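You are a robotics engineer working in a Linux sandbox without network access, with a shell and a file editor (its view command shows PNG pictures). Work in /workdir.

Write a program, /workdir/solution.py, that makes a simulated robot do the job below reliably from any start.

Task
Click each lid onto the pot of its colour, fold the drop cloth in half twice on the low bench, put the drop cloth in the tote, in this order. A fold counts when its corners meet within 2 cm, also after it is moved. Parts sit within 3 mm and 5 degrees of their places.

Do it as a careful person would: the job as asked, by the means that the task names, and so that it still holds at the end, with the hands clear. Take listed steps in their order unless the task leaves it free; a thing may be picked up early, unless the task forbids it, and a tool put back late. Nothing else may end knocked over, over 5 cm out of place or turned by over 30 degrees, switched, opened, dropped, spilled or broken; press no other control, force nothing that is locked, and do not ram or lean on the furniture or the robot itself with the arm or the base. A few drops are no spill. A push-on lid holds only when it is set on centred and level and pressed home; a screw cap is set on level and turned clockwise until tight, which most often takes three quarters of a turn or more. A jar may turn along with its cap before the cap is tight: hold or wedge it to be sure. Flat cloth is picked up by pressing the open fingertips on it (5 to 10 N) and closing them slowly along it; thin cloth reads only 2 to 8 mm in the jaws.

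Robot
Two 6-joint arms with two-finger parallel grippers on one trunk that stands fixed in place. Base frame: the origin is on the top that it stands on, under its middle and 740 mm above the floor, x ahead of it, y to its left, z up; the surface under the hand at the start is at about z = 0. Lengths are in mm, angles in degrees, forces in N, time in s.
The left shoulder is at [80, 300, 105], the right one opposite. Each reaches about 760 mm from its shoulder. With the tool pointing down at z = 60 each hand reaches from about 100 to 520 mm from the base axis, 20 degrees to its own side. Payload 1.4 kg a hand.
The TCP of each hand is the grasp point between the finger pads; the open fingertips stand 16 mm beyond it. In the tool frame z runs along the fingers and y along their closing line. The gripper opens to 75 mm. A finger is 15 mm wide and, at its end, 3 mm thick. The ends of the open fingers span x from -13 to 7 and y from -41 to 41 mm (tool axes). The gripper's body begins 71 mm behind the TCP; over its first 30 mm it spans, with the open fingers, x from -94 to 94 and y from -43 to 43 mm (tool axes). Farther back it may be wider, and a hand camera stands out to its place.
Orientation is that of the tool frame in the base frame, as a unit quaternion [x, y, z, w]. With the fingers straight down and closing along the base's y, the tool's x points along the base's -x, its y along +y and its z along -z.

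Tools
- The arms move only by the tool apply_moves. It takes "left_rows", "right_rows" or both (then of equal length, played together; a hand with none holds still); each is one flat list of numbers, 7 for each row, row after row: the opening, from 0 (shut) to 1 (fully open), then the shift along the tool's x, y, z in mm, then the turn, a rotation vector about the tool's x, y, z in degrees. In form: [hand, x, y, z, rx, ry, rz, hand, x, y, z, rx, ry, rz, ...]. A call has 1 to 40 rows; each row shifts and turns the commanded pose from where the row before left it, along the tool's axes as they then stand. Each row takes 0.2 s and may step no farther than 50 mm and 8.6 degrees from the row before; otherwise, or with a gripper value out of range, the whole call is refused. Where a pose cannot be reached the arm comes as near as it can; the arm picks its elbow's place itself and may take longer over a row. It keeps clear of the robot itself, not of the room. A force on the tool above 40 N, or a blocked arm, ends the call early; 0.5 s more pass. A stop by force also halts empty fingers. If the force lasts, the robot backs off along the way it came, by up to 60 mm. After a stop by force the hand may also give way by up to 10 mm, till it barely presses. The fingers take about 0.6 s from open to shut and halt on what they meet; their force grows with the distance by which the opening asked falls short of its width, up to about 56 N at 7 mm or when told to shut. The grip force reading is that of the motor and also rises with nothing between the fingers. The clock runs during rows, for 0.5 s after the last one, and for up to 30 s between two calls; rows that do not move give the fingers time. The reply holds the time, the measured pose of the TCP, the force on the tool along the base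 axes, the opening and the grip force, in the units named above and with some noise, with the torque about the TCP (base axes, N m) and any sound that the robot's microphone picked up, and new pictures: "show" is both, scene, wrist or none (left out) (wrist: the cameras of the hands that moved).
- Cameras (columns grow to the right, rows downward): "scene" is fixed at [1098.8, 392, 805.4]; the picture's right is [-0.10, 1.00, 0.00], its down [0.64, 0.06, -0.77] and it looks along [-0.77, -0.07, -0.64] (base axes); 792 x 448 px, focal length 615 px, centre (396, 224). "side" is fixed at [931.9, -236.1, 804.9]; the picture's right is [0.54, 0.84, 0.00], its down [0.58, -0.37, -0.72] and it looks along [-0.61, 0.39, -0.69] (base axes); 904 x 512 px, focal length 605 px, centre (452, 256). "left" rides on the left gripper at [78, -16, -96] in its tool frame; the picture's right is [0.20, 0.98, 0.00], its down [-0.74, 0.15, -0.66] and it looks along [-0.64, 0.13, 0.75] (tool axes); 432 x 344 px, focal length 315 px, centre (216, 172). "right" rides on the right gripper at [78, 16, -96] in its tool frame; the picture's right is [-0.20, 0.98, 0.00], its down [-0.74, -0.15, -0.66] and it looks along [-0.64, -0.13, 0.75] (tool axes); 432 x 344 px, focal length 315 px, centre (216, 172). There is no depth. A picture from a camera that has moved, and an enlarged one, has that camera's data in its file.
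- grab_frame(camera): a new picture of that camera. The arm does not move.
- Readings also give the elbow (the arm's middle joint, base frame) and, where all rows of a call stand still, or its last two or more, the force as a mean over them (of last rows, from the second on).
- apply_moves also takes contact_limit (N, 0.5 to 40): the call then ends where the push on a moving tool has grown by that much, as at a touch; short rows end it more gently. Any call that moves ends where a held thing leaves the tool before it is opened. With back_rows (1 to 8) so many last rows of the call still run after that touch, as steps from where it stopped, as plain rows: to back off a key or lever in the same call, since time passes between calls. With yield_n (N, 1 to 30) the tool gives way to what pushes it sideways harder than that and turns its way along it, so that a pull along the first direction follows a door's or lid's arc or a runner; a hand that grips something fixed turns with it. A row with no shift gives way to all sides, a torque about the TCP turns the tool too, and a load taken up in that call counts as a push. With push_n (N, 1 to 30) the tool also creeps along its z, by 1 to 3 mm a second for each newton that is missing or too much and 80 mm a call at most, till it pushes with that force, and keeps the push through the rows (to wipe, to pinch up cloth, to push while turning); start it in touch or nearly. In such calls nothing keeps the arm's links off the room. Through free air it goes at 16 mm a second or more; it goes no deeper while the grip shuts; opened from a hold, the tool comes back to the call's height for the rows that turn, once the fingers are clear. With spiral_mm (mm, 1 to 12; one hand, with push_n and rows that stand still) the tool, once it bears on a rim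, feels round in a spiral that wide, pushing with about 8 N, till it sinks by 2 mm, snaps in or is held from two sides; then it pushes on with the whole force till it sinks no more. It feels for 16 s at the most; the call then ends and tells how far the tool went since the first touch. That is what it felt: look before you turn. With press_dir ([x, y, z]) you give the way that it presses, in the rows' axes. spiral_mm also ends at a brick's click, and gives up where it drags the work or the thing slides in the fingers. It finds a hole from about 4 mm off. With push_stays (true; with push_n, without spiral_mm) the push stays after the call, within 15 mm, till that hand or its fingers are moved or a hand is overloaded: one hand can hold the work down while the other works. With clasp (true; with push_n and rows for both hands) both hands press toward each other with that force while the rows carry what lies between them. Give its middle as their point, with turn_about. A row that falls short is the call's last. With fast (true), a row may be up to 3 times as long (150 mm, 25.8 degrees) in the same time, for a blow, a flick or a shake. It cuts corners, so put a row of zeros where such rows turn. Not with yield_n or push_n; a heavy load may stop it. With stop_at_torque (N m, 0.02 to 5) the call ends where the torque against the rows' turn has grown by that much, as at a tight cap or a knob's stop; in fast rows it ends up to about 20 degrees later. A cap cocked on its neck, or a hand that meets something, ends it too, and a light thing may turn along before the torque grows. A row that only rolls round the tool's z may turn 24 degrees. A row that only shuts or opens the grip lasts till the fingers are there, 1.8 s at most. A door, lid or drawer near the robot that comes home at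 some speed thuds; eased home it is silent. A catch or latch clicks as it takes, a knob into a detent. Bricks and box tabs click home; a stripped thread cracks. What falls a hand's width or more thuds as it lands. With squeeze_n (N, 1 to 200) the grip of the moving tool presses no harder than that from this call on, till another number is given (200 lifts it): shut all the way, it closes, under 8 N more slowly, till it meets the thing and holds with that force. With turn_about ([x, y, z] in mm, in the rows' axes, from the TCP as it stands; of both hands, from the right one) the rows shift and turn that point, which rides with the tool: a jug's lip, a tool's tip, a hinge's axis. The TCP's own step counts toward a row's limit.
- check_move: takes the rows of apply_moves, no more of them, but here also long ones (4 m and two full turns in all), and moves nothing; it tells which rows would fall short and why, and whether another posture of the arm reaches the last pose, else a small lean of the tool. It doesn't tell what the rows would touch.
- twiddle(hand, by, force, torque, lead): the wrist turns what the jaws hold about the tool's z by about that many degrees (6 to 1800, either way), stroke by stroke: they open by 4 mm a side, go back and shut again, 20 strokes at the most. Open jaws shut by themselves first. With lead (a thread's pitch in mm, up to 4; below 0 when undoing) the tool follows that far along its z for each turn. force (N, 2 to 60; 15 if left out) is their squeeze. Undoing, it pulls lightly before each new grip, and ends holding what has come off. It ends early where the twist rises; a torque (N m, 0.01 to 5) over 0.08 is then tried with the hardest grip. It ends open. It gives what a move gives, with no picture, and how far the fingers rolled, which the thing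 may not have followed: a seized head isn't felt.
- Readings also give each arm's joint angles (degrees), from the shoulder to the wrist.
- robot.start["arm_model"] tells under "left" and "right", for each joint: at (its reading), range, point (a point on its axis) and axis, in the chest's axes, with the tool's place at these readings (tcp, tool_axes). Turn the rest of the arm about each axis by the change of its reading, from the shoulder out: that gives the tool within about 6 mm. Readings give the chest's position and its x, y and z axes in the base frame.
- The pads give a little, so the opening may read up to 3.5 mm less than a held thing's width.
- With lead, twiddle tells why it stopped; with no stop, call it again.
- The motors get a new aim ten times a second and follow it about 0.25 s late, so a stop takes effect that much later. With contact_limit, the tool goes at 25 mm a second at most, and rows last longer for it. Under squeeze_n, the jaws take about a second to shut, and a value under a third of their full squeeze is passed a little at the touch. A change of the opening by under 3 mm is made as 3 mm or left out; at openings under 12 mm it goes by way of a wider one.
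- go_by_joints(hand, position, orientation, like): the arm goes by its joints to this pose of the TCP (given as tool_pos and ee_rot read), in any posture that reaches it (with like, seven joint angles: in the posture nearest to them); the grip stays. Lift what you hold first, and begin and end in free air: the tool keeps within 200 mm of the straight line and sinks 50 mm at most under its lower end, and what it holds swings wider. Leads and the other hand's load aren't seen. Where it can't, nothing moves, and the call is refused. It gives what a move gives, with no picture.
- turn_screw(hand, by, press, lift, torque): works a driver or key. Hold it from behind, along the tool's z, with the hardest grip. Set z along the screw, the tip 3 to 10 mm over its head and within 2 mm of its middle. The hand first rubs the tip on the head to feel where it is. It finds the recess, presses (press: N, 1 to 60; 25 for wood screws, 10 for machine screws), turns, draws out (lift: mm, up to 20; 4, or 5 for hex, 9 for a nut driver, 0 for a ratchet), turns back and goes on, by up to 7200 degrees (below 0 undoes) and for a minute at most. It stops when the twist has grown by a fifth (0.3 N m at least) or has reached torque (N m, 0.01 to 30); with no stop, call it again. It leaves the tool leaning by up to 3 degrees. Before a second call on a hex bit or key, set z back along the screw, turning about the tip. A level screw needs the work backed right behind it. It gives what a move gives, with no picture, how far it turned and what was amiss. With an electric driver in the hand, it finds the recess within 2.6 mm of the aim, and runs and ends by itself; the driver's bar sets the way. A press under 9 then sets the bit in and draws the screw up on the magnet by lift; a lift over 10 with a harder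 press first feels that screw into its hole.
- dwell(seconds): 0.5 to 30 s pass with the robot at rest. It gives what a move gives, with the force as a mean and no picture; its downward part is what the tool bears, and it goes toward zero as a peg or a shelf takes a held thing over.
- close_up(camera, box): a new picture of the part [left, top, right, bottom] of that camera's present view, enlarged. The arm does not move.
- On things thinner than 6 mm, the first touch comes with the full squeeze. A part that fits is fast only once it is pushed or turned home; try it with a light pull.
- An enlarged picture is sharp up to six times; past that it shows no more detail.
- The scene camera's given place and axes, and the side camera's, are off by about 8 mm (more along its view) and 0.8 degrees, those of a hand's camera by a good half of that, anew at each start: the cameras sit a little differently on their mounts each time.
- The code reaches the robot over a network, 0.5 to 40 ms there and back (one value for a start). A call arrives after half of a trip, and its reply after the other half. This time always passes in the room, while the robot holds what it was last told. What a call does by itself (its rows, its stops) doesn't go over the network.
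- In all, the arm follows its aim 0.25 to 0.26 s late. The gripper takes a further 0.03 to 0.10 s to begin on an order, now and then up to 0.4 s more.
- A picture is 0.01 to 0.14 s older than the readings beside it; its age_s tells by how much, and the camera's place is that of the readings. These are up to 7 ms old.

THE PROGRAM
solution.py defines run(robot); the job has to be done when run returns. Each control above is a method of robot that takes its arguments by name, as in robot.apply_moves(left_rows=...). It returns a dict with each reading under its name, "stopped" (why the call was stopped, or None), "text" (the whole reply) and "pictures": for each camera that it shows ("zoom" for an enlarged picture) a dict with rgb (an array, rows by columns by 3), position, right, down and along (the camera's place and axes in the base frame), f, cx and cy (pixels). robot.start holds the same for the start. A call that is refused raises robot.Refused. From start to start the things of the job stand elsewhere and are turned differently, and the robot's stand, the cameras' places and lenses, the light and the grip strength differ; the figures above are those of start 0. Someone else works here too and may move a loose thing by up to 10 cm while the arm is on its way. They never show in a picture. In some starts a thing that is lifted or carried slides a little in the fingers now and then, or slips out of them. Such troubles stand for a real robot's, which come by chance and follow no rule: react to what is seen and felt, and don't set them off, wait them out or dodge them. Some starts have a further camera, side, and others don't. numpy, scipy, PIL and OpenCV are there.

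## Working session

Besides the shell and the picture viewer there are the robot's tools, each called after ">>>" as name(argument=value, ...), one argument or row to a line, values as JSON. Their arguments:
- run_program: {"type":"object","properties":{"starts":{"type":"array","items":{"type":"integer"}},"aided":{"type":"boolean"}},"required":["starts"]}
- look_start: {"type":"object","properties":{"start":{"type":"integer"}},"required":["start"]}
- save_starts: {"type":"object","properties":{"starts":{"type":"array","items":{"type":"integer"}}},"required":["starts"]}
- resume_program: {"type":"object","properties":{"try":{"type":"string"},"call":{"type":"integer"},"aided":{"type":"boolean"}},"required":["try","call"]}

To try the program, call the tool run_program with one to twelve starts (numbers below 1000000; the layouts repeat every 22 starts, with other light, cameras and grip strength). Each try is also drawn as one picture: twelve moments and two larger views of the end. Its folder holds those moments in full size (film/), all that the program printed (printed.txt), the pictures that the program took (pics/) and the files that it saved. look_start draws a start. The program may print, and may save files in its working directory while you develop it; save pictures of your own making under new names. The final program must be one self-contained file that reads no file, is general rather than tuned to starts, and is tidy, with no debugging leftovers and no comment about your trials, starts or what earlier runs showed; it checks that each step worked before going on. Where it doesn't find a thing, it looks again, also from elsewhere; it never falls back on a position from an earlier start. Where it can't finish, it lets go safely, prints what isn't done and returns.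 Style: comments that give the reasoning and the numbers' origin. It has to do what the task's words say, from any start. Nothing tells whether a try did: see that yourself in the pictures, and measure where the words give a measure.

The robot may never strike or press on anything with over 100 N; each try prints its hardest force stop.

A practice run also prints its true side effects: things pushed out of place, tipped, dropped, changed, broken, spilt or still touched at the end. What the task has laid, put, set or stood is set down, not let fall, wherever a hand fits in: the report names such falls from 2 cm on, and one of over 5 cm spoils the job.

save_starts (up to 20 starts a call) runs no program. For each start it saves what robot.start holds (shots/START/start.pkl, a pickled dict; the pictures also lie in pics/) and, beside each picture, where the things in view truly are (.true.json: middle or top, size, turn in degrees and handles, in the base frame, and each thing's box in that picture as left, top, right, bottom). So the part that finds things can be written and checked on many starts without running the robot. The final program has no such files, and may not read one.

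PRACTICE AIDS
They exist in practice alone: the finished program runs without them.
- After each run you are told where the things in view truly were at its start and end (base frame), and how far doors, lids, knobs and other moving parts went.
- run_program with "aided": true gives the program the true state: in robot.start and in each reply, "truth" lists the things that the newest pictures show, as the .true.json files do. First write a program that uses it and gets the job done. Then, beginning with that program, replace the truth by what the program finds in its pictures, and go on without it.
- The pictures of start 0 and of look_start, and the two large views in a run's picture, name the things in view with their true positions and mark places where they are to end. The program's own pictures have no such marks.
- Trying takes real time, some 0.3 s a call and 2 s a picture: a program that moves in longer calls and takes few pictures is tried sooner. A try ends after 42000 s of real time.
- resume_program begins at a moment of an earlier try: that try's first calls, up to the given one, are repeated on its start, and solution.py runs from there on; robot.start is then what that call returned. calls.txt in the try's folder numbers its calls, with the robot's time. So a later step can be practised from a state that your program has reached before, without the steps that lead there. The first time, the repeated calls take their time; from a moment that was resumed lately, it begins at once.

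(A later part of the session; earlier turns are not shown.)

```bash
cd /workdir; cat src/f_hands.py src/g_chart.py
```

```text
# ----------------------------------------------------------------------------
# Handling cloth: where the fingertips go matters, the hand's attitude less
# ----------------------------------------------------------------------------

def posture(arm, tip, wish, seed, rounds=4):
    """Joint angles near the seed that bring the fingertips there, with the tool's axes as
    near to the wish as the joints' ranges let them be."""
    q = seed.copy()
    low, high = arm.true_angles(arm.low + 9 * DEG), arm.true_angles(arm.high - 9 * DEG)
    high[2] = 45 * DEG  # bent further, the elbow brings the hand too near the arm's foot
    for _ in range(rounds):
        points, axes, tool = arm.chain(q)
        at = points[6] + tool @ TIP
        excess = np.clip(q, low, high) - q
        # Weights in mm per radian: attitude, joint ends, size of the step.
        slopes = np.vstack([np.cross(axes, at - points[:6]).T, 8 * axes.T,
                            np.diag(40.0 * (excess != 0)), 6 * np.eye(6)])
        misfit = np.r_[tip - at, 8 * to_rotvec(wish @ tool.T), 40 * excess, np.zeros(6)]
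        step = np.linalg.lstsq(slopes, misfit, rcond=None)[0]
        q += step / max(1, np.abs(step).max() / (4 * DEG))
    return q


def through(stops, count):
    """So many points on each leg of the way through these stops."""
    return np.vstack([np.linspace(a, b, count + 1)[1:] for a, b in zip(stops, stops[1:])])


def yaw_of(tool):
    """The yaw of tool_axes."""
    return heading(tool[..., 1]) - np.pi / 2


def shortfall(value, wanted, least):
    """A cost that grows as a value falls below what is wanted; endless below the least."""
    return np.where(value < least, np.inf, np.maximum(wanted - value, 0))


class Layer:
    """Cloth that lies anywhere on the bench up to this height."""

    def __init__(self, height):
        self.height = height

    def distance(self, points):
        return points[..., 2] - self.height


class Drape:
    """Cloth that hangs from a hand."""

    def __init__(self, tip):
        self.tip = tip

    def distance(self, points):
        return post_distance(points, self.tip, 45, self.tip[2] - 20)


class Hands(LidFitter):
    # -- planning -------------------------------------------------------------

    def room(self, points):
        """How far these places lie from all that stands on the bench, and from its front edge."""
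        points = at_height(points, 0)
        # The board is 310 by 170 mm, and the bench goes on for 80 mm beyond its end.
        middle, yaw = self.board_pose
        gaps = [box_distance(points, middle, yaw, [155, 85, 999]),
                middle[0] + 230 - points[..., 0], points[..., 0] + 60, norm(points) - 60]
        gaps += [box_distance(points, at_height(arm.base, 0), 0, [45, 105, 999])
                 for arm in self.arms]
        gaps += [norm(points - at_height(lid.place, 0)) - Lid.RADIUS for lid in self.lids.values()]
        if self.tote:
            gaps.append(box_distance(points, self.tote.place, heading(self.tote.axes[:, 0]),
                                     np.r_[Tote.HALF, 999]))
        return np.min(gaps, 0)

    def strain_aloft(self, arm, tips):
        """The cost of holding the fingertips at these places (N, 3) in the air."""
        leans = np.arange(0, 121, 12)
        tools = tool_axes(heading(tips - arm.base)[:, None] + 0 * leans, leans * DEG)
        q = arm.for_tip(tips[:, None], tools)
        cost = shortfall(arm.room_in_joints(q) / DEG, 20, 8) / 2 + leans / 60
        q = q[np.arange(len(q)), cost.argmin(1)]
        return (cost.min(1) + shortfall(self.clearance(arm, q, 0), 45, 15) / 10
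                + shortfall(norm((tips - arm.base)[:, :2]), 270, 205) / 20)

    def strain_at_bench(self, arm, places, yaws, spread=30, both_ways=False, opening=50, alone=False):
        """For each place the cost and the tool axes of the easiest way to touch it, facing
        within so many degrees of its yaw (or, both ways, of the opposite one)."""
        places, yaws = np.atleast_2d(places), np.atleast_1d(yaws)
        single = len(places) == 1
        off, back, lean = grid(np.arange(-spread, spread + 1, 5 if single else 15),
                               np.arange(1 + both_ways), np.arange(-20, 41, 5 if single else 10))
        tools = tool_axes(yaws[:, None] + (off + 180 * back) * DEG, lean * DEG + 0 * yaws[:, None])
        q = np.array([arm.for_tip(places[:, None] + up * UP, tools) for up in (0, 45)])
        cost = shortfall(arm.room_in_joints(q).min(0) / DEG, 14, 4)
        cost += np.abs(lean - 8) / 8 + np.abs(off) / 5 + 4 * back
        rows, best = np.arange(len(places))[:, None], np.argsort(cost)[:, :150 if single else 5]
        q, cost = q[:, rows, best], cost[rows, best]
        cost += shortfall(self.clearance(arm, q[0], opening, touch=30), 25, 4) / 3
        if single and not alone:
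            cost += shortfall(self.gap_between(arm, q).min(0), 35, 8) / 3
        return cost.min(1), tools[rows[:, 0], best[rows[:, 0], cost.argmin(1)]]

    def plan_touch(self, arm, place, yaw, **options):
        cost, tools = self.strain_at_bench(arm, place, yaw, **options)
        if np.isinf(cost[0]):
            raise Trouble(f"the cloth lies out of the {arm.name} hand's reach")
        return tools[0]

    # -- moving ---------------------------------------------------------------

    def tip_path(self, arm, tips, wish=None):
        """A joint path along these fingertip places. The attitude goes over to a new wish,
        and as the hand rises to fingers that point outward, which reach highest."""
        # The wrist cannot hold the hand up right in front of its own foot.
        out = (tips - arm.base) * [1, 1, 0]
        tips = tips + unit(out) * np.maximum(np.minimum(215, 120 + tips[:, 2] / 2) - norm(out), 0)[:, None]
        old, arm.wish = arm.wish, arm.wish if wish is None else wish
        lows = pose_line((UP, old), (UP, arm.wish), len(tips) + 1)[1][1:]
        highs = tool_axes(heading(tips - arm.base), 70 * DEG + 0 * tips[:, 2])
        share = np.clip((tips[:, 2:] - 130) / 380, 0, 1)
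        path = [arm.q]
        for tip, axes in zip(tips, lows @ from_rotvec(to_rotvec(lows.swapaxes(1, 2) @ highs) * share)):
            path.append(posture(arm, tip, axes, path[-1]))
        place, tool = arm.forward(np.array(path[1:]))
        if norm(place + tool @ TIP - tips).max() > 15:
            raise Trouble(f"the {arm.name} arm cannot reach")

    def carry(self, ways, wishes=None, speed=150.0, rest=0):
        """Moves these arms' fingertips together through their stops."""
        paths = {arm: self.tip_path(arm, through([arm.tip, *stops], max(4, 48 // len(stops))),
                                    (wishes or {}).get(arm)) for arm, stops in ways.items()}
        arm = next(iter(paths))
        note('carry', {a.name: ways[a][-1] for a in ways}, 'gap', self.gap_between(arm, paths[arm], paths.get(self.other(arm))).min(), 'clear', [int(self.clearance(a, paths[a], touch=60).min()) for a in paths])
        if not self.follow(paths, speed, rest):
            raise Trouble(f"the cloth was not carried through: {self.reply['stopped']}")

    def among(self, cloth, move):
        """Makes a free move that also keeps off the cloth."""
        things, self.things = self.things, self.things + cloth
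        try:
            return move()
        finally:
            self.things = things

    def look_at(self, arm, target, yaw, cloth, distance=270):
        """A picture of a place from about that far, as steep as can be, facing about this way."""
        off, lean, far = grid(np.arange(-90, 91, 15), np.arange(-25, 46, 10),
                              np.arange(220, 461, 40))
        tools, mount = tool_axes(yaw + off * DEG, lean * DEG), self.mounts[arm]
        sight = tools @ (mount.ray(mount.size * [0.5, 0.28]) @ mount.tool)
        q = arm.inverse(target - far[:, None] * sight - tools @ mount.mount[0], tools)
        cost = np.abs(off) / 12 + np.abs(far - distance) / 30 + 12 * (1 + sight[:, 2])
        cost += shortfall(arm.room_in_joints(q) / DEG, 12, 4)

        def go():
            free = np.flatnonzero(self.is_free(arm, q, 20))
            for k in free[np.argsort(cost[free])][:8]:
                path = self.route(arm, q[k])
                if path is not None and self.follow({arm: path}, 260):
                    return self.hand_shot(arm)
            raise Trouble(f"the {arm.name} hand's camera cannot get at the cloth")

        return self.among(cloth, go)

    def squeeze_on(self, arm, place, tool, force=7.0):
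        """From just above: presses the open fingertips on the cloth and shuts them slowly."""
        self.straight(arm, place + 7 * UP - tool @ TIP, tool, speed=50, rest=1)
        self.settle(arm, place + 6 * UP, 3, 3)
        self.dip(arm, arm.tip[2] - place[2])
        rest = arm.aim
        self.bear(arm, -force * UP, rest)
        note('pressed', arm.tip - place, self.reply[arm.name + '_force'], 'level', np.arcsin(arm.pose[1][2, 1]) / DEG)
        # Under squeeze_n the jaws shut slowly, and then keep squeezing as the cloth gives.
        # Rows that stand quite still would each wait for the fingers.
        stir = np.outer(np.arange(8) % 2, np.eye(6)[5]) * 0.3 * DEG
        if not self.send({arm: arm.aim + stir}, {arm: np.zeros(8)}, squeeze_n=50):
            self.bear(arm, -force * UP, rest)
            self.send({arm: [arm.aim] * 2}, squeeze_n=50)
        self.bear(arm, 0 * UP, rest, 2)
        arm.wish = tool
        note('shut', arm.tip - place, arm.opening, arm.squeeze)


# ----------------------------------------------------------------------------
# Seeing the cloth on the bench
# ----------------------------------------------------------------------------

HEM = 9.0  # a dark stitch line runs this far inside each edge


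class Corner:
    """A corner of the cloth's outline; inward is the heading of its bisector."""

    def __init__(self, place, inward):
        self.place, self.inward = at_height(place, 1.0), inward
        self.angle = 90 * DEG
        self.straight = 0.0  # the share of the worse edge that lies on a line
        self.hems = np.zeros(2)  # how dark the stitch lines are, right and left

    def edge(self, side):
        """The way along the right (-1) or left (1) edge, and the way out over it."""
        way = self.inward + side * self.angle / 2
        return along(way), along(way + side * np.pi / 2)

    @property
    def square(self):
        return abs(self.angle - 90 * DEG) < 14 * DEG and self.straight > 0.6

    @property
    def flat(self):
        """Only a true corner that lies flat shows the stitch line along both edges."""
        return self.square and self.hems.min() > 0.012

    def __repr__(self):
        return 'Corner(%s in %.0f angle %.0f straight %.2f hems %s)' % (self.place[:2], self.inward / DEG, self.angle / DEG, self.straight, self.hems * 100)


class Chart:
    """A square of the bench as seen from above, drawn from one picture."""

    def __init__(self, shot, centre, half, room, step=1.0, z=1.0):
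        self.shot, self.step = shot, step
        count = len(np.arange(-half, half + 1, step))
        self.places = square_round(centre, half, step, z).reshape(count, count, 3)
        # Things up to the pots' and the tote's height may stand in the line of sight.
        way = shot.place - self.places
        self.seen = shot.sees(self.places)
        for up in (0, 30, 62):
            self.seen &= room(self.places + way * up / way[..., 2:]) > 4
        blur = max(0.6, 0.5 * step / shot.mm_per_pixel(centre))
        rgb = cv2.GaussianBlur(shot.rgb.astype(np.float32), (0, 0), blur)
        red, self.light, blue = (np.log(shot.sample(rgb[..., c], self.places) + 6) for c in range(3))
        # Cloth that faces up is about 0.25 paler than the wood. The weight of red is the one
        # at which the warm sun and its shadows cancel.
        self.pale = blue - 0.75 * red
        self.pale -= self.level_of_wood()
        self.cloth = np.clip((self.pale - 0.05) / 0.12, 0, 1) * self.seen

    def level_of_wood(self):
        """A plane through the commonest low values; sheen and lens shade tilt it."""
        if self.seen.sum() < 200:
            return 0.0
        offsets = (self.places - self.places.mean((0, 1)))[..., :2] / 100
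        terms = np.dstack([offsets, np.ones(self.seen.shape)])
        level = np.percentile(self.pale[self.seen], 30)
        for _ in range(5):
            wood = self.seen & (np.abs(self.pale - level) < 0.08)
            a = terms[wood]
            level = terms @ np.linalg.solve(a.T @ a + np.diag([0.03, 0.03, 1e-6]) * (len(a) + 1),
                                            a.T @ self.pale[wood])
        return level

    def at(self, image, points):
        index = (np.asarray(points) - self.places[0, 0]) / self.step
        return map_coordinates(image, [index[..., 0], index[..., 1]], float, order=1)

    def corners(self, near, reach, inward, spread):
        """The corners within reach of a place that face about this way, the best first."""
        rim = cv2.morphologyEx((self.cloth > 0.5).astype(np.uint8), cv2.MORPH_GRADIENT,
                               np.ones((5, 5), np.uint8)) > 0
        rim &= self.seen & (norm((self.places - near)[..., :2]) < reach)
        every = max(1, round(2 / self.step))
        places = self.places[::every, ::every][rim[::every, ::every]]
        headings = inward + np.arange(-spread, spread + DEG, 8 * DEG)
        fits = np.zeros((len(headings), len(places)))
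        for fit, way in zip(fits, headings):
            sides = []
            for side in (-1, 1):
                ahead, out = Corner(near, way).edge(side)
                inner = np.arange(7, 40, 4)[:, None] * ahead - 3.5 * out
                outer = np.arange(-9, 40, 4)[:, None] * ahead + 4 * out
                inside, outside = (self.at(self.cloth, places[:, None] + strip).mean(1)
                                   for strip in (inner, outer))
                unseen = 1 - self.at(self.seen, places[:, None] + outer).mean(1)
                sides.append(inside - outside - 0.6 * unseen)
            fit[:] = np.minimum(*sides)
        found = []
        while fits.size and fits.max() > 0.45 and len(found) < 4:
            way, k = np.unravel_index(fits.argmax(), fits.shape)
            found.append(self.refine(Corner(places[k], headings[way])))
            fits[:, norm(places - places[k]) < 22] = 0
        return sorted(found, key=lambda c: (c.flat, c.square), reverse=True)

    def refine(self, corner):
        """Lays the corner's two edges on the steepest steps from cloth to wood."""
        lengths = np.arange(5, 46, 1.5)
        for reach in (6, 3):
            steps = np.arange(-reach - 2, reach + 2.1, 0.5)
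            lines, shares = [], []
            for side in (-1, 1):
                ahead, out = corner.edge(side)
                points = corner.place + lengths[:, None, None] * ahead + steps[:, None] * out
                pale = self.at(self.pale, points)
                drop = pale[:, :-6] - pale[:, 6:]
                found = steps[3:-3][drop.argmax(1)]
                seen = self.at(self.seen, points).min(1) > 0.9
                sharp = seen & (drop.max(1) > 0.06)
                weights, line = sharp.astype(float), np.zeros(2)
                terms = np.c_[np.ones(len(lengths)), lengths / 25]
                for _ in range(4):
                    weighted = terms.T * weights
                    line = np.linalg.solve(weighted @ terms + 0.02 * np.eye(2), weighted @ found)
                    weights = sharp / (1 + (found - terms @ line) ** 2)
                shares.append((weights > 0.35).sum() / max(seen.sum(), 14))
                lines.append((corner.place + line[0] * out, unit(ahead + line[1] / 25 * out)))
            (a, right), (b, left) = lines
            shift = np.linalg.solve(np.c_[right[:2], -left[:2]], (b - a)[:2])[0]
            corner.place, corner.inward = a + shift * right, heading(right + left)
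            corner.angle, corner.straight = np.arccos(right @ left), min(shares)
        for k, side in enumerate((-1, 1)):
            corner.hems[k] = self.stitches(corner, side, HEM + np.arange(-2, 2.1, 0.5)).max()
        return corner

    def stitches(self, corner, side, insets):
        """How much darker than their two sides lines at these insets from an edge are."""
        ahead, out = corner.edge(side)
        points = (corner.place + np.arange(12, 46, 1.5)[:, None, None] * ahead
                  - insets[:, None] * out)
        apart = max(2.0, 2.2 * self.shot.mm_per_pixel(corner.place)) * out
        middle, *sides = (self.at(self.light, points + k * apart) for k in (0, -1, 1))
        seen = self.at(self.seen, points).min(1) > 0.9
        if seen.sum() < 6:
            return 0 * insets
        return np.median((np.minimum(*sides) - middle)[seen], axis=0)

    def disc(self, radius):
        return cv2.getStructuringElement(cv2.MORPH_ELLIPSE, (2 * round(radius / self.step) + 1,) * 2)

    def silhouette(self):
        """Where crumpled cloth hides the wood, and where that can be told. Its shaded sides
        are not pale, but sharp edges enclose them. The wood's grain runs along y."""
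        smooth = cv2.GaussianBlur(self.pale, (0, 0), 1.5 / self.step)
        slope_x, slope_y = np.gradient(smooth, self.step)
        slope = np.hypot(0.5 * slope_x, slope_y)
        sure = cv2.erode(self.seen.astype(np.uint8), self.disc(5)) > 0
        grain = np.median(slope[sure]) if sure.any() else 0
        mask = sure & ((slope > max(0.012, 5 * grain)) | (smooth > 0.13))
        mask = cv2.morphologyEx(mask.astype(np.uint8), cv2.MORPH_CLOSE, self.disc(6))
        mask = cv2.erode(binary_fill_holes(mask).astype(np.uint8), self.disc(2))
        return cv2.morphologyEx(mask, cv2.MORPH_OPEN, self.disc(4)), sure


def cloth_places(charts):
    """The largest patch that most of these charts show as cloth. What stands high above the
    bench falls on other places in each view, and is voted out."""
    masks, sure = np.array([chart.silhouette() for chart in charts]).swapaxes(0, 1)
    cloth = (masks & sure).sum(0) > 0.6 * sure.sum(0)
    labels = cv2.connectedComponents(cv2.dilate(cloth.astype(np.uint8), charts[0].disc(8)))[1]
    largest = np.bincount(labels[cloth], minlength=1).argmax()
    return charts[0].places[cloth & (labels == largest)]
```

```bash
cd /workdir; cat src/h_spread.py src/i_fold.py
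```

```text
# ----------------------------------------------------------------------------
# Spreading the crumpled cloth: getting the two corners of a short edge in hand
# ----------------------------------------------------------------------------

LONG, SHORT = 480.0, 330.0  # the cloth's sides
DIAGONAL = np.hypot(LONG, SHORT)


class Hold:
    """How a hand has pinched a corner, relative to the corner's bisector."""

    def __init__(self, arm, corner):
        self.neat = corner.flat
        self.inset = (arm.tip - corner.place) @ turn(2, corner.inward) * [1, 1, 0]
        self.yaw = wrap(yaw_of(arm.pose[1]) - corner.inward)


class Frames:
    """Places on the bench with a way ahead; across runs from the far arm's side to the near
    arm's. Indexing picks some of them."""

    def __init__(self, origin, yaw, side):
        self.origin, self.yaw, self.side = origin, yaw, side

    def __getitem__(self, index):
        return Frames(self.origin[index], self.yaw[index], self.side)

    def __call__(self, ahead, across=0.0, up=0.0):
        return (self.origin + ahead * along(self.yaw)
                + across * self.side * along(self.yaw + np.pi / 2) + up * UP)


def cheapest(frames, *stages):
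    """The frame with the least sum of three costs. Each stage thins out the field for the
    next, dearer one."""
    total = np.zeros(len(frames.yaw))
    for stage, most in zip(stages, (None, 1000, 1)):
        total = total + stage(frames)
        best = np.argsort(total)[:np.isfinite(total).sum()][:most]
        if not len(best):
            raise Trouble("the arms find no room for the cloth")
        frames, total = frames[best], total[best]
    note('frame', frames.origin[0], frames.yaw[0] / DEG, 'cost', total[0])
    return frames[0]


def outermost(places, way):
    """The tip of a patch of cloth in this direction, taken as a corner."""
    tip = places[(places @ way).argmax()]
    near = places[norm(places - tip) < 35]
    corner = Corner(tip, heading(unit(near.mean(0) - tip) - 0.4 * way))
    return corner


class Spreader(Hands):
    # The cloth is worked on between board and tote. The arm next to that place is called the
    # near one; the far one only just gets there.
    @cached_property
    def middle(self):
        if not self.tote:
            raise Trouble("the tote is not in sight")
        return at_height((self.board + self.tote.place) / 2, 0)

    @cached_property
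    def near(self):
        return min(self.arms, key=lambda arm: norm(arm.base - self.middle))

    @property
    def far(self):
        return self.other(self.near)

    def frames(self, yaws):
        x, y, yaw = grid(np.arange(130, 620, 20.0), self.middle[1] + np.arange(-400, 401, 20),
                         yaws * DEG)
        return Frames(np.c_[x, y, 0 * x], yaw, self.near.side)

    def chart(self, shot, centre, half=150, step=1.25):
        keep(self, shot)
        return Chart(shot, at_height(centre, 0), half, self.room, step)

    def drapes(self, height):
        return [Layer(height)] + [Drape(arm.tip) for arm in self.arms if arm.hold]

    # -- taking hold and letting go -------------------------------------------

    def pinch(self, arm, corner, inset=20, layers=1, **options):
        """Scoops a corner up: the fingertips stand on the bench to both sides of it."""
        opening = 2 * inset + 17
        place = corner.place + inset * along(corner.inward)
        tool = self.plan_touch(arm, place, corner.inward, opening=opening, **options)
        self.set_jaws({arm: opening}, 2)
        self.travel(arm, arm.for_tip(place + 42 * UP, tool))
        chart = self.chart(self.hand_shot(arm), corner.place, 80, 0.75)
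        seen = [c for c in chart.corners(corner.place, 30, corner.inward, 40 * DEG)
                if c.flat or c.square and layers > 1]
        seen = seen[0] if seen else self.find_end(chart, corner.place, corner.inward, 30)
        note('pinch', arm.name, corner, '->', seen, 'yaw', yaw_of(tool) / DEG, 'lean', np.arccos(-tool[2, 2]) / DEG)
        if not seen:
            raise Trouble("the cloth is not where it was")
        if seen.square or not corner.square:
            corner = seen
        self.squeeze_on(arm, corner.place + inset * along(corner.inward), tool)
        arm.hold = Hold(arm, corner)
        if arm.opening < 0.6:  # empty jaws read 0, a single layer about 1.5 mm
            self.let_go([arm])
            raise Trouble("the fingers missed the cloth")

    def let_go(self, arms):
        self.set_jaws({arm: 45 for arm in arms})
        for arm in arms:
            arm.hold = None
        self.carry({arm: [arm.tip + 15 * UP, at_height(arm.tip, max(arm.tip[2] + 20, 110))]
                    for arm in arms}, speed=120)

    def put_down(self):
        """Lowers whatever is held onto free bench, one hand after the other."""
        for arm in sorted(self.arms, key=lambda arm: arm is self.near):
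            if arm.hold and arm.opening > 0.4 and not (arm.tip[2] < 70 and self.room(arm.tip) > 0):
                places = self.frames(np.zeros(1)).origin
                cost = (norm(places - at_height(arm.tip, 0)) / 40
                        + shortfall(self.room(places), 60 + arm.tip[2] / 4, 20) / 8)
                for up in (50, min(arm.tip[2], 450)):
                    cost += self.strain_aloft(arm, places + up * UP)
                if self.other(arm).hold:
                    cost += shortfall(norm((places - self.other(arm).tip)[:, :2]), 280, 0) / 10
                place = places[cost.argmin()]
                self.carry({arm: [at_height(place, arm.tip[2]), place + 50 * UP]})
            if arm.hold:
                self.let_go([arm])

    # -- the cloth as it lies ---------------------------------------------------

    def find_cloth(self):
        """The places on the bench that the cloth covers."""
        field = square_round(self.middle, 300, 60, 0)
        self.among([Layer(100)], lambda: self.park(field[self.room(field) > 0]))
        shots = self.fixed_shots(box_corners(self.middle + 30 * UP, [300, 400, 30]))
        places = cloth_places([self.chart(shot, self.middle, 440, 3) for shot in shots])
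        centre = places.mean(0) if len(places) > 200 else self.middle
        radial = heading(centre - self.near.base)
        self.set_jaws({self.near: JAW})
        shots += [self.look_at(self.near, centre, radial + off * DEG, [Layer(100)], 460)
                  for off in (-60, 60)]
        return cloth_places([self.chart(shot, centre, 340, 2.5) for shot in shots])

    def take_any_end(self):
        """The near hand takes a flat corner, or else a thin end that sticks out: that is
        likely a single layer close to a corner."""
        arm, places = self.near, self.find_cloth()
        if len(places) < 400:
            raise Trouble("the cloth is not in sight")
        options = []
        for way in RING[::2]:
            end = outermost(places, way)
            place = end.place + 20 * along(end.inward)
            cost = ((norm(places - end.place) < 70).sum() / 40
                    - norm(end.place - places.mean(0)) / 20 + shortfall(self.room(place), 40, 15)
                    + self.strain_at_bench(arm, place, end.inward, 45, True, 60)[0][0] / 4)
            options.append((cost, end))
        ends = []
        for cost, end in sorted(options, key=lambda option: option[0]):
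            if cost < np.inf and len(ends) < 4 and all(norm(end.place - e.place) > 90 for e in ends):
                shot = self.look_at(arm, end.place, heading(end.place - arm.base), [Layer(100)], 300)
                end = self.find_end(self.chart(shot, end.place, 110, 1), end.place, end.inward, 45) or end
                note('end', end, cost)
                if end.flat and self.reaches(arm, end):
                    return self.pinch(arm, end, spread=45, both_ways=True)
                ends.append(end)
        if not ends:
            raise Trouble("the cloth lies out of reach")
        self.pinch(arm, ends[0], spread=45, both_ways=True)

    def reaches(self, arm, corner):
        place = corner.place + 20 * along(corner.inward)
        return self.strain_at_bench(arm, place, corner.inward, 45, True, 57)[0][0] < np.inf

    def find_end(self, chart, near, inward, reach):
        """The cloth's end that points against this heading: a flat corner, or just its tip."""
        places = cloth_places([chart])
        places = places[norm(places - near) < reach + 35]
        if len(places) * chart.step ** 2 < 300:
            return None
        tip = outermost(places, -along(inward))
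        flat = [c for c in chart.corners(tip.place, 60, inward, 80 * DEG) if c.flat]
        return flat[0] if flat else tip

    # -- the tail: the lowest point of hanging cloth is at or near a corner -----

    def plan_tail(self, length):
        holder, taker = self.near, self.far

        def lying(f):
            return sum(shortfall(self.room(f(ahead)), 80, least) for ahead, least
                       in ((-60, 10), (0, 45), (150, -20))) / 10

        def holding(f):
            return (self.strain_aloft(holder, f(-70, 0, length + 20))
                    + self.strain_aloft(holder, f(240, 0, length - 190))
                    + np.abs(wrap(f.yaw - heading(f(0) - taker.base))) / (15 * DEG)
                    + shortfall(-norm(f(0) - at_height(taker.base, 0)), -480, -580) / 10)

        def taking(f):
            return sum(self.strain_at_bench(taker, f(ahead), f.yaw)[0] for ahead in (-30, 60)) / 2

        return cheapest(self.frames(np.arange(-90, 91, 15)), lying, holding, taking)

    def take_tail(self):
        """Hangs the cloth from the near hand and drags its tail onto the bench for the far
        one. Gives about how much cloth is between them."""
        holder, taker = self.near, self.far
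        length = DIAGONAL - 40 if holder.hold.neat else 480 if holder.opening < 3.3 else 380
        for _ in range(3):
            frame = self.plan_tail(length)
            self.among(self.drapes(100), lambda: self.park(frame(0)[None], [taker]))
            self.carry({holder: [holder.tip + 50 * UP, frame(-70, 0, min(length + 100, 590)),
                                 frame(-70, 0, length + 20)]}, speed=220, rest=3)
            self.carry({holder: [frame(90, 0, length - 75), frame(240, 0, length - 190)]}, speed=130)
            end = self.find_tail(taker, frame)
            # A tail that has not touched the bench shows beyond the hand, or not at all.
            ahead = (end.place - frame(0)) @ along(frame.yaw) if end else 170
            length = np.clip(length - min(ahead, 170), 280, DIAGONAL)
            note('tail', frame(0), end, 'ahead', ahead, 'length', length)
            if ahead < 110 and self.reaches(taker, end):
                self.pinch(taker, end, spread=45)
                return length
        raise Trouble("the cloth's tail is not to be had")

    def find_tail(self, arm, frame):
        self.set_jaws({arm: JAW})
        end, place = None, frame(0)
        for _ in range(3):
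            shot = self.look_at(arm, place, frame.yaw, self.drapes(60), 300)
            end = self.find_end(self.chart(shot, place, 190), place, frame.yaw, 150)
            if not end or not 50 < norm(end.place - place) or (end.place - frame(0)) @ along(frame.yaw) > 150:
                break
            place = end.place
        return end

    # -- two hands ------------------------------------------------------------

    def stretch(self, up, least):
        """Takes the hands apart in the air till the cloth holds them back. Gives their distance."""
        far, near = self.far, self.near
        # Midway between the arms, and far enough ahead for both to be at ease.
        frame = Frames(np.array([340.0, near.side * (250 - least) / 3, 0]), 0.0, near.side)
        self.carry({far: [far.tip + 45 * UP, frame(0, 0, up)],
                    near: [near.tip + 45 * UP, frame(0, least, up)]}, speed=200, rest=1)
        span = norm(near.tip - far.tip)
        while span < DIAGONAL:
            self.carry({near: [near.tip + frame(0, 24) - frame(0)]}, speed=90, rest=1)
            gain, span = norm(near.tip - far.tip) - span, norm(near.tip - far.tip)
            note('span', span, gain, self.reply['left_force'], self.reply['right_force'])
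            if gain < 13:
                break
        return span

    def plan_flap(self, taker, holds, rest, back):
        """The origin is where the flap's corner comes to lie."""
        def lying(f):
            return sum(shortfall(self.room(f(*at)), wanted, least) for at, wanted, least in (
                ((-50, 0), 70, 25), ((0, 0), 90, 45), ((120, -80), 40, -10), ((40, 200), 40, -50),
                (rest, 45, 10))) / 8

        def holding(f):
            return sum(self.strain_aloft(arm, f(ahead, across, up + rise))
                       for arm, (across, up) in holds.items() for ahead, rise in ((-60, 50), (200, -150))
                       ) + shortfall(-norm(f(0) - at_height(taker.base, 0)), -460, -580) / 12

        def taking(f):
            return sum(self.strain_at_bench(taker, f(*at), f.yaw - f.side * 10 * DEG, 30, back)[0]
                       for at in ((-30, 0), (30, 30), (30, -50))) / 3

        frames = self.frames(np.arange(-40, 41, 10) + 180 * back)
        frames.side *= -1 if back else 1
        return cheapest(frames, lying, holding, taking)

    def take_flap(self, taker, span, back):
        """Between two distant places the cloth hangs in flaps, which lie down flat when dragged.
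        One hand lets go and takes the corner that a short edge joins to the far hand."""
        far, near = self.far, self.near
        # Under the diagonal that corner hangs 187 mm across and 272 mm down; under a long
        # edge it hangs there too, if that edge is tilted by 35 degrees.
        opposite = np.arcsin(min(1, (LONG - 25) / span)) if back else 55 * DEG
        tilt = np.clip(opposite - 55 * DEG, 0, 25 * DEG)
        swing = 90 * DEG - opposite + tilt
        holds = {far: SHORT * np.array([-np.sin(swing), np.cos(swing)])}
        holds[near] = holds[far] + (span - 15) * np.array([np.cos(tilt), np.sin(tilt)])
        rest = (185, 0.3 * holds[taker][0] + 45 * back)
        frame = self.plan_flap(taker, holds, rest, back)
        for stops, speed in ((((-60, 50),), 200), (((70, -35), (200, -150)), 130)):
            self.carry({arm: [frame(ahead, across, up + rise) for ahead, rise in stops]
                        for arm, (across, up) in holds.items()}, speed=speed, rest=2)
        keep(self, self.fixed_shots()[-1], 'flaps')
        self.carry({taker: [frame(*rest, taker.tip[2] - 20), frame(*rest, 50)]})
        self.let_go([taker])
        self.set_jaws({taker: JAW})
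        least, most = (SHORT - 100, SHORT + 15) if back else (SHORT, DIAGONAL)
        for place in (frame(0), frame(50, -70), frame(-20, 90)):
            shot = self.look_at(taker, place, heading(place - taker.base), self.drapes(70), 300)
            corners = self.chart(shot, place, 170).corners(place, 150, frame.yaw, 72 * DEG)
            note('flaps', place, [(c, int(norm(c.place - self.other(taker).tip))) for c in corners])
            for corner in corners:
                if (corner.flat and least < norm(corner.place - self.other(taker).tip) < most
                        and self.reaches(taker, corner)):
                    return self.pinch(taker, corner, spread=45, both_ways=True)
        raise Trouble("no corner of the cloth lies flat")


# ----------------------------------------------------------------------------
# Folding: the cloth hangs by one edge, its lower half is dragged onto the bench,
# and the hands come back over it to the lower edge.
# ----------------------------------------------------------------------------

class Folder(Spreader):
    # A frame's origin is the far hand's corner of the open edge; the fold lies ahead.

    def inward(self, arm, frame):
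        """The bisector of the open edge's corner on this arm's side."""
        return frame.yaw + (1 if arm is self.far else -1) * frame.side * np.pi / 4

    def plan_fold(self, width, length, next_pinches, yaws=(0, 0)):
        """next_pinches: (arm, ahead, across, bisector) of what follows the fold."""
        ends = {self.far: 0, self.near: width}

        def lying(f):
            return sum(shortfall(self.room(f(ahead, across)), 50, 5)
                       for ahead in (-10, length / 4, length / 2) for across in (0, width)) / 8

        def holding(f):
            return sum(self.strain_aloft(arm, f(ahead, across, up)) for arm, across in ends.items()
                       for ahead, up in ((-30, length), (0.63 * length, 0.43 * length)))

        def taking(f):
            cost = sum(self.strain_at_bench(arm, f(ahead, across), self.inward(arm, f) + yaw)[0]
                       for (arm, across), yaw in zip(ends.items(), yaws) for ahead in (-10, 30)) / 2
            for arm, ahead, across, inward in next_pinches:
                cost += self.strain_at_bench(arm, f(ahead, across), f.yaw + f.side * inward * DEG,
                                             45, True)[0] / 2
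            return cost

        return cheapest(self.frames(np.arange(-50, 51, 10)), lying, holding, taking)

    def carry_edge(self, frame, width, span, stops, **options):
        """Takes the held edge through these places (ahead, up)."""
        ways = {arm: [frame(ahead, (width + side * span) / 2, up) for ahead, up in stops]
                for arm, side in ((self.far, -1), (self.near, 1))}
        self.carry(ways, **options)

    def lay_lower_half(self, frame, width, span, hang, wishes=None):
        self.carry_edge(frame, width, span, [(-30, hang + 25)], wishes=wishes, speed=180, rest=4)
        self.carry_edge(frame, width, span, [(0.3 * hang, 0.77 * hang), (0.64 * hang, 0.44 * hang)],
                        speed=130)

    def take_lower_edge(self, frame, span):
        """Lays the cloth down, and takes it anew by the corners that hung free."""
        self.lay_lower_half(frame, SHORT, span, LONG - 11)
        keep(self, self.fixed_shots()[-1], 'laid')
        self.carry_edge(frame, SHORT, span - 30, [(270, 130), (240, 55)])
        self.let_go(self.arms)
        self.set_jaws({arm: JAW for arm in self.arms})
        corners = {}
        for arm, across in ((self.far, 0), (self.near, SHORT)):
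            inward = self.inward(arm, frame)
            shot = self.look_at(arm, frame(0, across), inward, [Layer(70)])
            found = self.chart(shot, frame(0, across), 130, 1).corners(frame(0, across), 90, inward, 32 * DEG)
            note('edge', arm.name, frame(0, across), found)
            if not found or not found[0].flat:
                raise Trouble("the cloth's lower edge does not lie flat")
            corners[arm] = found[0]
        for arm, corner in corners.items():
            self.pinch(arm, corner, 17)
        return corners

    def find_lower_corners(self, frame, width, span, hemmed):
        """The hands creep back over the lower edge till their cameras have its corners."""
        found = {}
        for ahead in (25, 0, -25):
            self.carry_edge(frame, width, span, [(ahead, 45)], speed=80)
            for arm, across in ((self.far, 0), (self.near, width)):
                chart = self.chart(self.hand_shot(arm), frame(ahead - 10, across), 90, 0.75)
                corners = chart.corners(frame(0, across), 65, self.inward(arm, frame), 24 * DEG)
                note('lower', arm.name, frame(0, across), corners)
                corners = [c for c in corners if c.flat or c.square and arm not in hemmed]
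                if corners:
                    found[arm] = min(corners, key=lambda c: c.place @ along(c.inward))
            if len(found) == 2:
                return found
        raise Trouble("the cloth's lower edge does not lie flat")

    def fold(self, frame, width, length, hemmed):
        span = width - sum(abs(arm.hold.inset[0]) for arm in self.arms) * 0.707 - 3
        hang = length - 11
        wishes = {arm: self.plan_touch(arm, frame(10, across), self.inward(arm, frame) + arm.hold.yaw, alone=True)
                  for arm, across in ((self.far, 10), (self.near, width - 10))}
        self.lay_lower_half(frame, width, span, hang, wishes)
        keep(self, self.fixed_shots()[-1], 'half')
        self.carry_edge(frame, width, span, [(0.5 * hang, 0.47 * hang), (0.32 * hang, 0.37 * hang),
                                             (0.16 * hang, 0.21 * hang)], speed=130)
        lower = self.find_lower_corners(frame, width, span, hemmed)
        tips = {arm: c.place + turn(2, c.inward) @ arm.hold.inset + 4 * UP for arm, c in lower.items()}
        self.carry({arm: [tip + 16 * UP, tip + 5 * UP] for arm, tip in tips.items()}, speed=50, rest=1)
        for arm, tip in tips.items():
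            self.settle(arm, tip, 2, 3)
            note('placed', arm.name, arm.tip - tip, 'yaw off', wrap(yaw_of(arm.pose[1]) - lower[arm].inward - arm.hold.yaw) / DEG)
        self.let_go(self.arms)
        return lower
```

```bash
cd /workdir; cat exp/_x.py exp/util.py dev/devtools.py mk.sh; cat dev/ks.py dev/at.py dev/land.py dev/nt.sh; ls runs | tail -30; du -sh runs; df -h . | tail -1
```

```text
def V(*a): return np.array(a,float)
def truth_corners(m): return np.array([t for t in m.robot.truth if t['name']=='drop cloth'][0]['own_corners'])
def see(m,text):
    for s in m.fixed_shots()[-1:]: keep(m,s,text)
    t=[t for t in m.robot.truth if t['name']=='drop cloth']
    if not t: note('##',text,'not in view');return
    c=np.array(t[0]['own_corners'])
    note('##',text,'t=%.0f'%m.reply['clock'],c.astype(int).tolist(),'sides',norm(c-np.roll(c,-1,0)),'open',t[0]['lies_open'],[(a.name,int(norm(c-a.tip).argmin()),int(norm(c-a.tip).min()),a.opening,a.squeeze) for a in m.arms if a.hold])
def main(robot):
    m=Folder(robot);m.survey();save(m);far,near=m.far,m.near
    for k in range(4):
        try:
            m.put_down()
            m.take_any_end();see(m,'end')
            L=m.take_tail();see(m,'tail %d'%L)
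            span=m.stretch(370,np.clip(L-110,230,450));see(m,'diag %d'%span)
            m.take_flap(far,span,False);see(m,'flap1');save(m,'flap1')
            span=m.stretch(390,min(norm(far.tip-near.tip),420));see(m,'long %d'%span)
            m.take_flap(near,span,True);see(m,'flap2');save(m,'flap2')
            span=m.stretch(500,260);see(m,'short %d'%span)
            f=m.plan_fold(SHORT,LONG,[(near,0,0,45),(far,LONG/2,0,135)]);m.f=f
            m.take_lower_edge(f,span-10);see(m,'edge');save(m,'edge')
            m.fold(f,SHORT,LONG,m.arms)
            for a in m.arms: keep(m,m.hand_shot(a))
            see(m,'folded');save(m,'folded')
            break
        except Trouble as t: note('TROUBLE',t);see(m,'trouble')
def V(*a): return np.array(a,float)
def truth_corners(m): return np.array([t for t in m.robot.truth if t['name']=='drop cloth'][0]['own_corners'])
def see(m,text):
    for s in m.fixed_shots()[-1:]: keep(m,s,text)
    t=[t for t in m.robot.truth if t['name']=='drop cloth']
    if not t: note('##',text,'not in view');return
    c=np.array(t[0]['own_corners'])
    note('##',text,'t=%.0f'%m.reply['clock'],c.astype(int).tolist(),'sides',norm(c-np.roll(c,-1,0)),'open',t[0]['lies_open'],[(a.name,int(norm(c-a.tip).argmin()),int(norm(c-a.tip).min()),a.opening,a.squeeze) for a in m.arms if a.hold])
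import pickle, time, traceback, sys, os
np.set_printoptions(precision=1, suppress=True, linewidth=170)
_take = Mover.take
def take(self, reply):
    _take(self, reply)
    extra = [l for l in reply['text'].split('\n') if not any(l.startswith(a) for a in ('clock', 'stops so far', 'left_', 'right_', 'chest', 'left joints', 'right joints', 'pics/', 'picture', 'Picture'))]
    if (extra or reply['stopped']) and not os.environ.get('QUIET'): note('   !', reply['clock'], reply['stopped'], [e[:150] for e in extra])
Mover.take = take
def slim(r):
    return dict(r, pictures={c: dict(p, rgb=int(p['rgb'].sum(dtype=np.int64))) for c, p in r.get('pictures', {}).items()})
class Recorder:
    def __init__(s, robot):
        s._r = robot; s.start = robot.start; s.Refused = robot.Refused; s.n = 0
        s._f = open('replies.pkl', 'wb'); pickle.dump(('start', {}, slim(robot.start)), s._f); s.truth = robot.start.get('truth')
    def __getattr__(s, name):
        def call(**k):
            r = getattr(s._r, name)(**k); s.n += 1; CALLS[0] = s.n
            pickle.dump((name, k, slim(r)), s._f); s._f.flush()
            if r.get('truth'): s.truth = r['truth']
            return r
        return call
def run(robot):
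    main(robot if type(robot).__name__ == 'Replay' else Recorder(robot))
LOG = []
def note(*a):
    line = ' '.join('%.2f' % x if isinstance(x, float) else str(x) for x in a)
    if os.environ.get('QUIET'): return
    if os.path.basename(os.getcwd()) == 'dev': print(line)
    else: open('notes.txt', 'a').write('%d: %s\n' % (CALLS[0], line))
CALLS = [0]
class _P(pickle.Pickler):
    def persistent_id(s, o):
        if isinstance(o, type) and globals().get(o.__name__) is o and o.__module__ == _P.__module__: return o.__name__
        if isinstance(o, Recorder): return 'robot'
def save(m, name='state'):
    m.sightings = []
    for s in [*m.wide.values(), *m.mounts.values()]: s.__dict__.pop('scores', None); s.__dict__.pop('tints', None)
    _P(open(name + '.pkl', 'wb')).dump(m.__dict__); print('saved', name, 'after own call', CALLS[0])
def load(robot, run, kind, name='state'):
    import glob
    class U(pickle.Unpickler):
        def persistent_load(s, n): return robot if n == 'robot' else globals()[n]
    d = U(open(glob.glob('/workdir/runs/%s*/%s.pkl' % (run, name))[0], 'rb')).load()
    m = kind.__new__(kind); m.__dict__.update(d); return m
def cloth(m, text=''):
    t = [t for t in m.robot.truth if t['name'] == 'drop cloth']
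    if not t: print(text, 'cloth not in view'); return None
    c = np.array(t[0]['own_corners']); print(text, 't=%.0f' % m.reply['clock'], c.astype(int).tolist(), 'sides', norm(c - np.roll(c, -1, 0)), 'open', t[0]['lies_open'], 'top', t[0]['top_z']); return c
def peek(m, text='', box=None):
    n = 'side' if 'side' in m.wide else 'scene'
    m.robot.grab_frame(camera=n); return cloth(m, text)
def keep(m, shot, tag=''):
    if os.path.basename(os.getcwd()) == 'dev' or not m.robot.truth: return
    t = [t for t in m.robot.truth if t['name'] == 'drop cloth']
    d = dict(rgb=shot.rgb, place=shot.place, axes=shot.axes, f=shot.f, centre=shot.centre, hidden=np.packbits(shot.hidden > 0), hand=isinstance(shot, HandShot), tag=tag, call=CALLS[0],
             corners=np.array(t[0]['own_corners']) if t else None, middle=t[0]['centre'] if t else None)
    pickle.dump(d, open('kept.pkl', 'ab'))
cd /workdir; cat exp/util.py - > exp/_x.py; python3 build.py exp/_x.py
"""ks.py RUN regex cols [width]: kept shots whose 'name tag H|F' matches; fixed ones cropped round the cloth"""
from kept import *
import re
cols=int(sys.argv[3]);W=int(sys.argv[4]) if len(sys.argv)>4 else 1700//cols
ims=[]
for s in shots(sys.argv[1]):
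    t='%s %s %s'%(s.name,s.tag,'H' if s.hand else 'F')
    if not re.search(sys.argv[2],t): continue
    im=s.rgb
    if not s.hand and s.corners is not None:
        P=np.vstack([s.corners,[s.middle]]);u=s.pixel(P);c=(u.min(0)+u.max(0))/2;h=max(np.ptp(u[:,0])/2,np.ptp(u[:,1])/2/.8)+90/s.mm_per_pixel(P.mean(0));k=W/2/h
        im=cv2.warpAffine(im,np.array([[k,0,W/2-k*c[0]],[0,k,W*.4-k*c[1]]]),(W,int(W*.8)),flags=cv2.INTER_CUBIC)
    else: im=cv2.resize(im,(W,int(W*im.shape[0]/im.shape[1])),interpolation=cv2.INTER_AREA)[:int(W*.8)].copy()
    ims.append(label(im,t[4:-2]))
print(len(ims));sheet(ims,cols,'/workdir/view/a.png')
"""at.py RUN regex cols [first]: the hand shots at the notes that match, with the true corners"""
from kept import *
import re
ims=[];cols=int(sys.argv[3]);W=1900//cols
S=shots(sys.argv[1])
for f in sorted(glob.glob('/workdir/runs/'+sys.argv[1]+'*/notes.txt')):
    run=f.split('/')[-2].replace('_start','/');L=open(f).read().split('\n');last=-9
    for i,l in enumerate(L):
        if not re.search(sys.argv[2],run+' '+l): continue
        call=int(l.split(':')[0]);skip=len(sys.argv)>4 and call-last<4;last=call
        ss=[s for s in S if s.name==run+':%d'%call and s.hand]
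        if skip or not ss: continue
        s=ss[-1];im=s.rgb.copy()
        if s.corners is not None:
            for k,c in enumerate(s.corners):
                if (c-s.place)@s.axes[2]>20:
                    u=s.pixel(c).astype(int);cv2.circle(im,tuple(map(int,u)),4,(255,0,0),1);cv2.putText(im,str(k),(int(u[0])+4,int(u[1])),0,.5,(255,0,0),1)
        im=cv2.resize(im,(W,int(W*im.shape[0]/im.shape[1])),interpolation=cv2.INTER_AREA)
        ims.append(label(im,s.name[4:]))
print(len(ims));sheet(ims,cols,'/workdir/view/a.png')
from kept import *
import re
from lib import along,DEG
S=shots(sys.argv[1])
for f in sorted(glob.glob('/workdir/runs/'+sys.argv[1]+'*/notes.txt')):
    run=f.split('/')[-2].replace('_start','/');L=open(f).read().split('\n')
    for s in S:
        if s.name.split(':')[0]!=run or s.tag!=sys.argv[2]: continue
        l=[l for l in L if ': frame' in l and int(l.split(':')[0])<s.call][-1]
        v=[float(x) for x in re.findall(r'-?\d+\.?\d*',l.split('frame')[1])];o=np.array(v[:3]);yaw=v[3]*DEG
        side=(-1 if s.middle[1]<-1e9 else 1)
        famB=run.split('/')[1] in '1 2 5 6 8 10 14 20'.split()
        side=(-1 if famB else 1)*(-1 if abs(v[3])>100 else 1)
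        c=s.corners-o;loc=np.c_[c@along(yaw),side*c@along(yaw+np.pi/2),c[:,2]].astype(int)
        print(s.name,v[:2],int(v[3]),loc[np.argsort(loc[:,1])].tolist())
# nt.sh RUN regex
for d in /workdir/runs/$1*; do echo "== ${d##*/}"; grep -E "$2" $d/notes.txt | cut -c1-${3:-230}; done
035_start26
035_start31
035_start33
035_start4
035_start5
036_start0
036_start1
036_start15
036_start17
036_start19
036_start26
036_start33
036_start5
037_start19
038_start0
038_start1
038_start15
038_start17
038_start19
038_start26
038_start33
038_start5
039_start0
039_start1
039_start15
039_start17
039_start19
039_start26
039_start33
039_start5
3.0G	runs
/dev/vda        252G  4.7G   77G   6% /
```

```bash
cd /workdir; cp -r src bak/src_040; python3 - <<'EOF'
from sub import *
sub('src/b_motion.py','''        rows = {arm: [] for arm in aims}
        for k in range(count):''','''        rows = {arm: [] for arm in aims}
        stride = 3 if options.get("fast") else 1
        for k in range(count):''')
sub('src/b_motion.py','''                            for shift, rotvec in steps.values())) + 1''','''                            for shift, rotvec in steps.values()) / stride) + 1''')
sub('src/h_spread.py','''    def plan_flap(self''','''    def shake(self, stroke, beats):
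        """Swings the hands that hold the cloth; each beat is a row, and a share of the stroke."""
        aims = {}
        for arm in self.arms:
            if arm.hold:
                reach = np.linalg.solve(arm.jacobian(arm.q, arm.tip)[:, :3], stroke)
                aims[arm] = np.clip(arm.aim + np.outer(beats, np.r_[reach, 0, 0, 0]), arm.low, arm.high)
        if not self.send(aims, fast=True):
            raise Trouble("the cloth could not be shaken out")

    def plan_flap(self''')
EOF
sh mk.sh <<'EOF'
def shakes(m,tag,span):
    far,near=m.far,m.near
    see(m,tag+' %d'%span)
    m.carry({near:[near.tip+unit(far.tip-near.tip)*50]},speed=120)
    m.shake(V(110,0,0),[1,0,-1,0]*3+[0,0,0]);m.wait(near,3);see(m,tag+' fore')
    m.shake(V(0,0,70),[1,-1]*4+[0,0,0,0]);m.wait(near,3);see(m,tag+' vert')
    m.carry({near:[near.tip-unit(far.tip-near.tip)*50]},speed=120)
def main(robot):
    m=Folder(robot);m.survey();save(m);far,near=m.far,m.near
    for k in range(1):
        try:
            m.put_down()
            m.take_any_end();see(m,'end')
            L=m.take_tail();see(m,'tail %d'%L)
            span=m.stretch(420,np.clip(L-110,230,450));save(m,'diag');shakes(m,'diag',span)
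            m.take_flap(far,span,False);see(m,'flap1');save(m,'flap1')
            span=m.stretch(430,min(norm(far.tip-near.tip),420));save(m,'long');shakes(m,'long',span)
        except Trouble as t: note('TROUBLE',t);see(m,'trouble')
EOF
```

```text
(no output)
```

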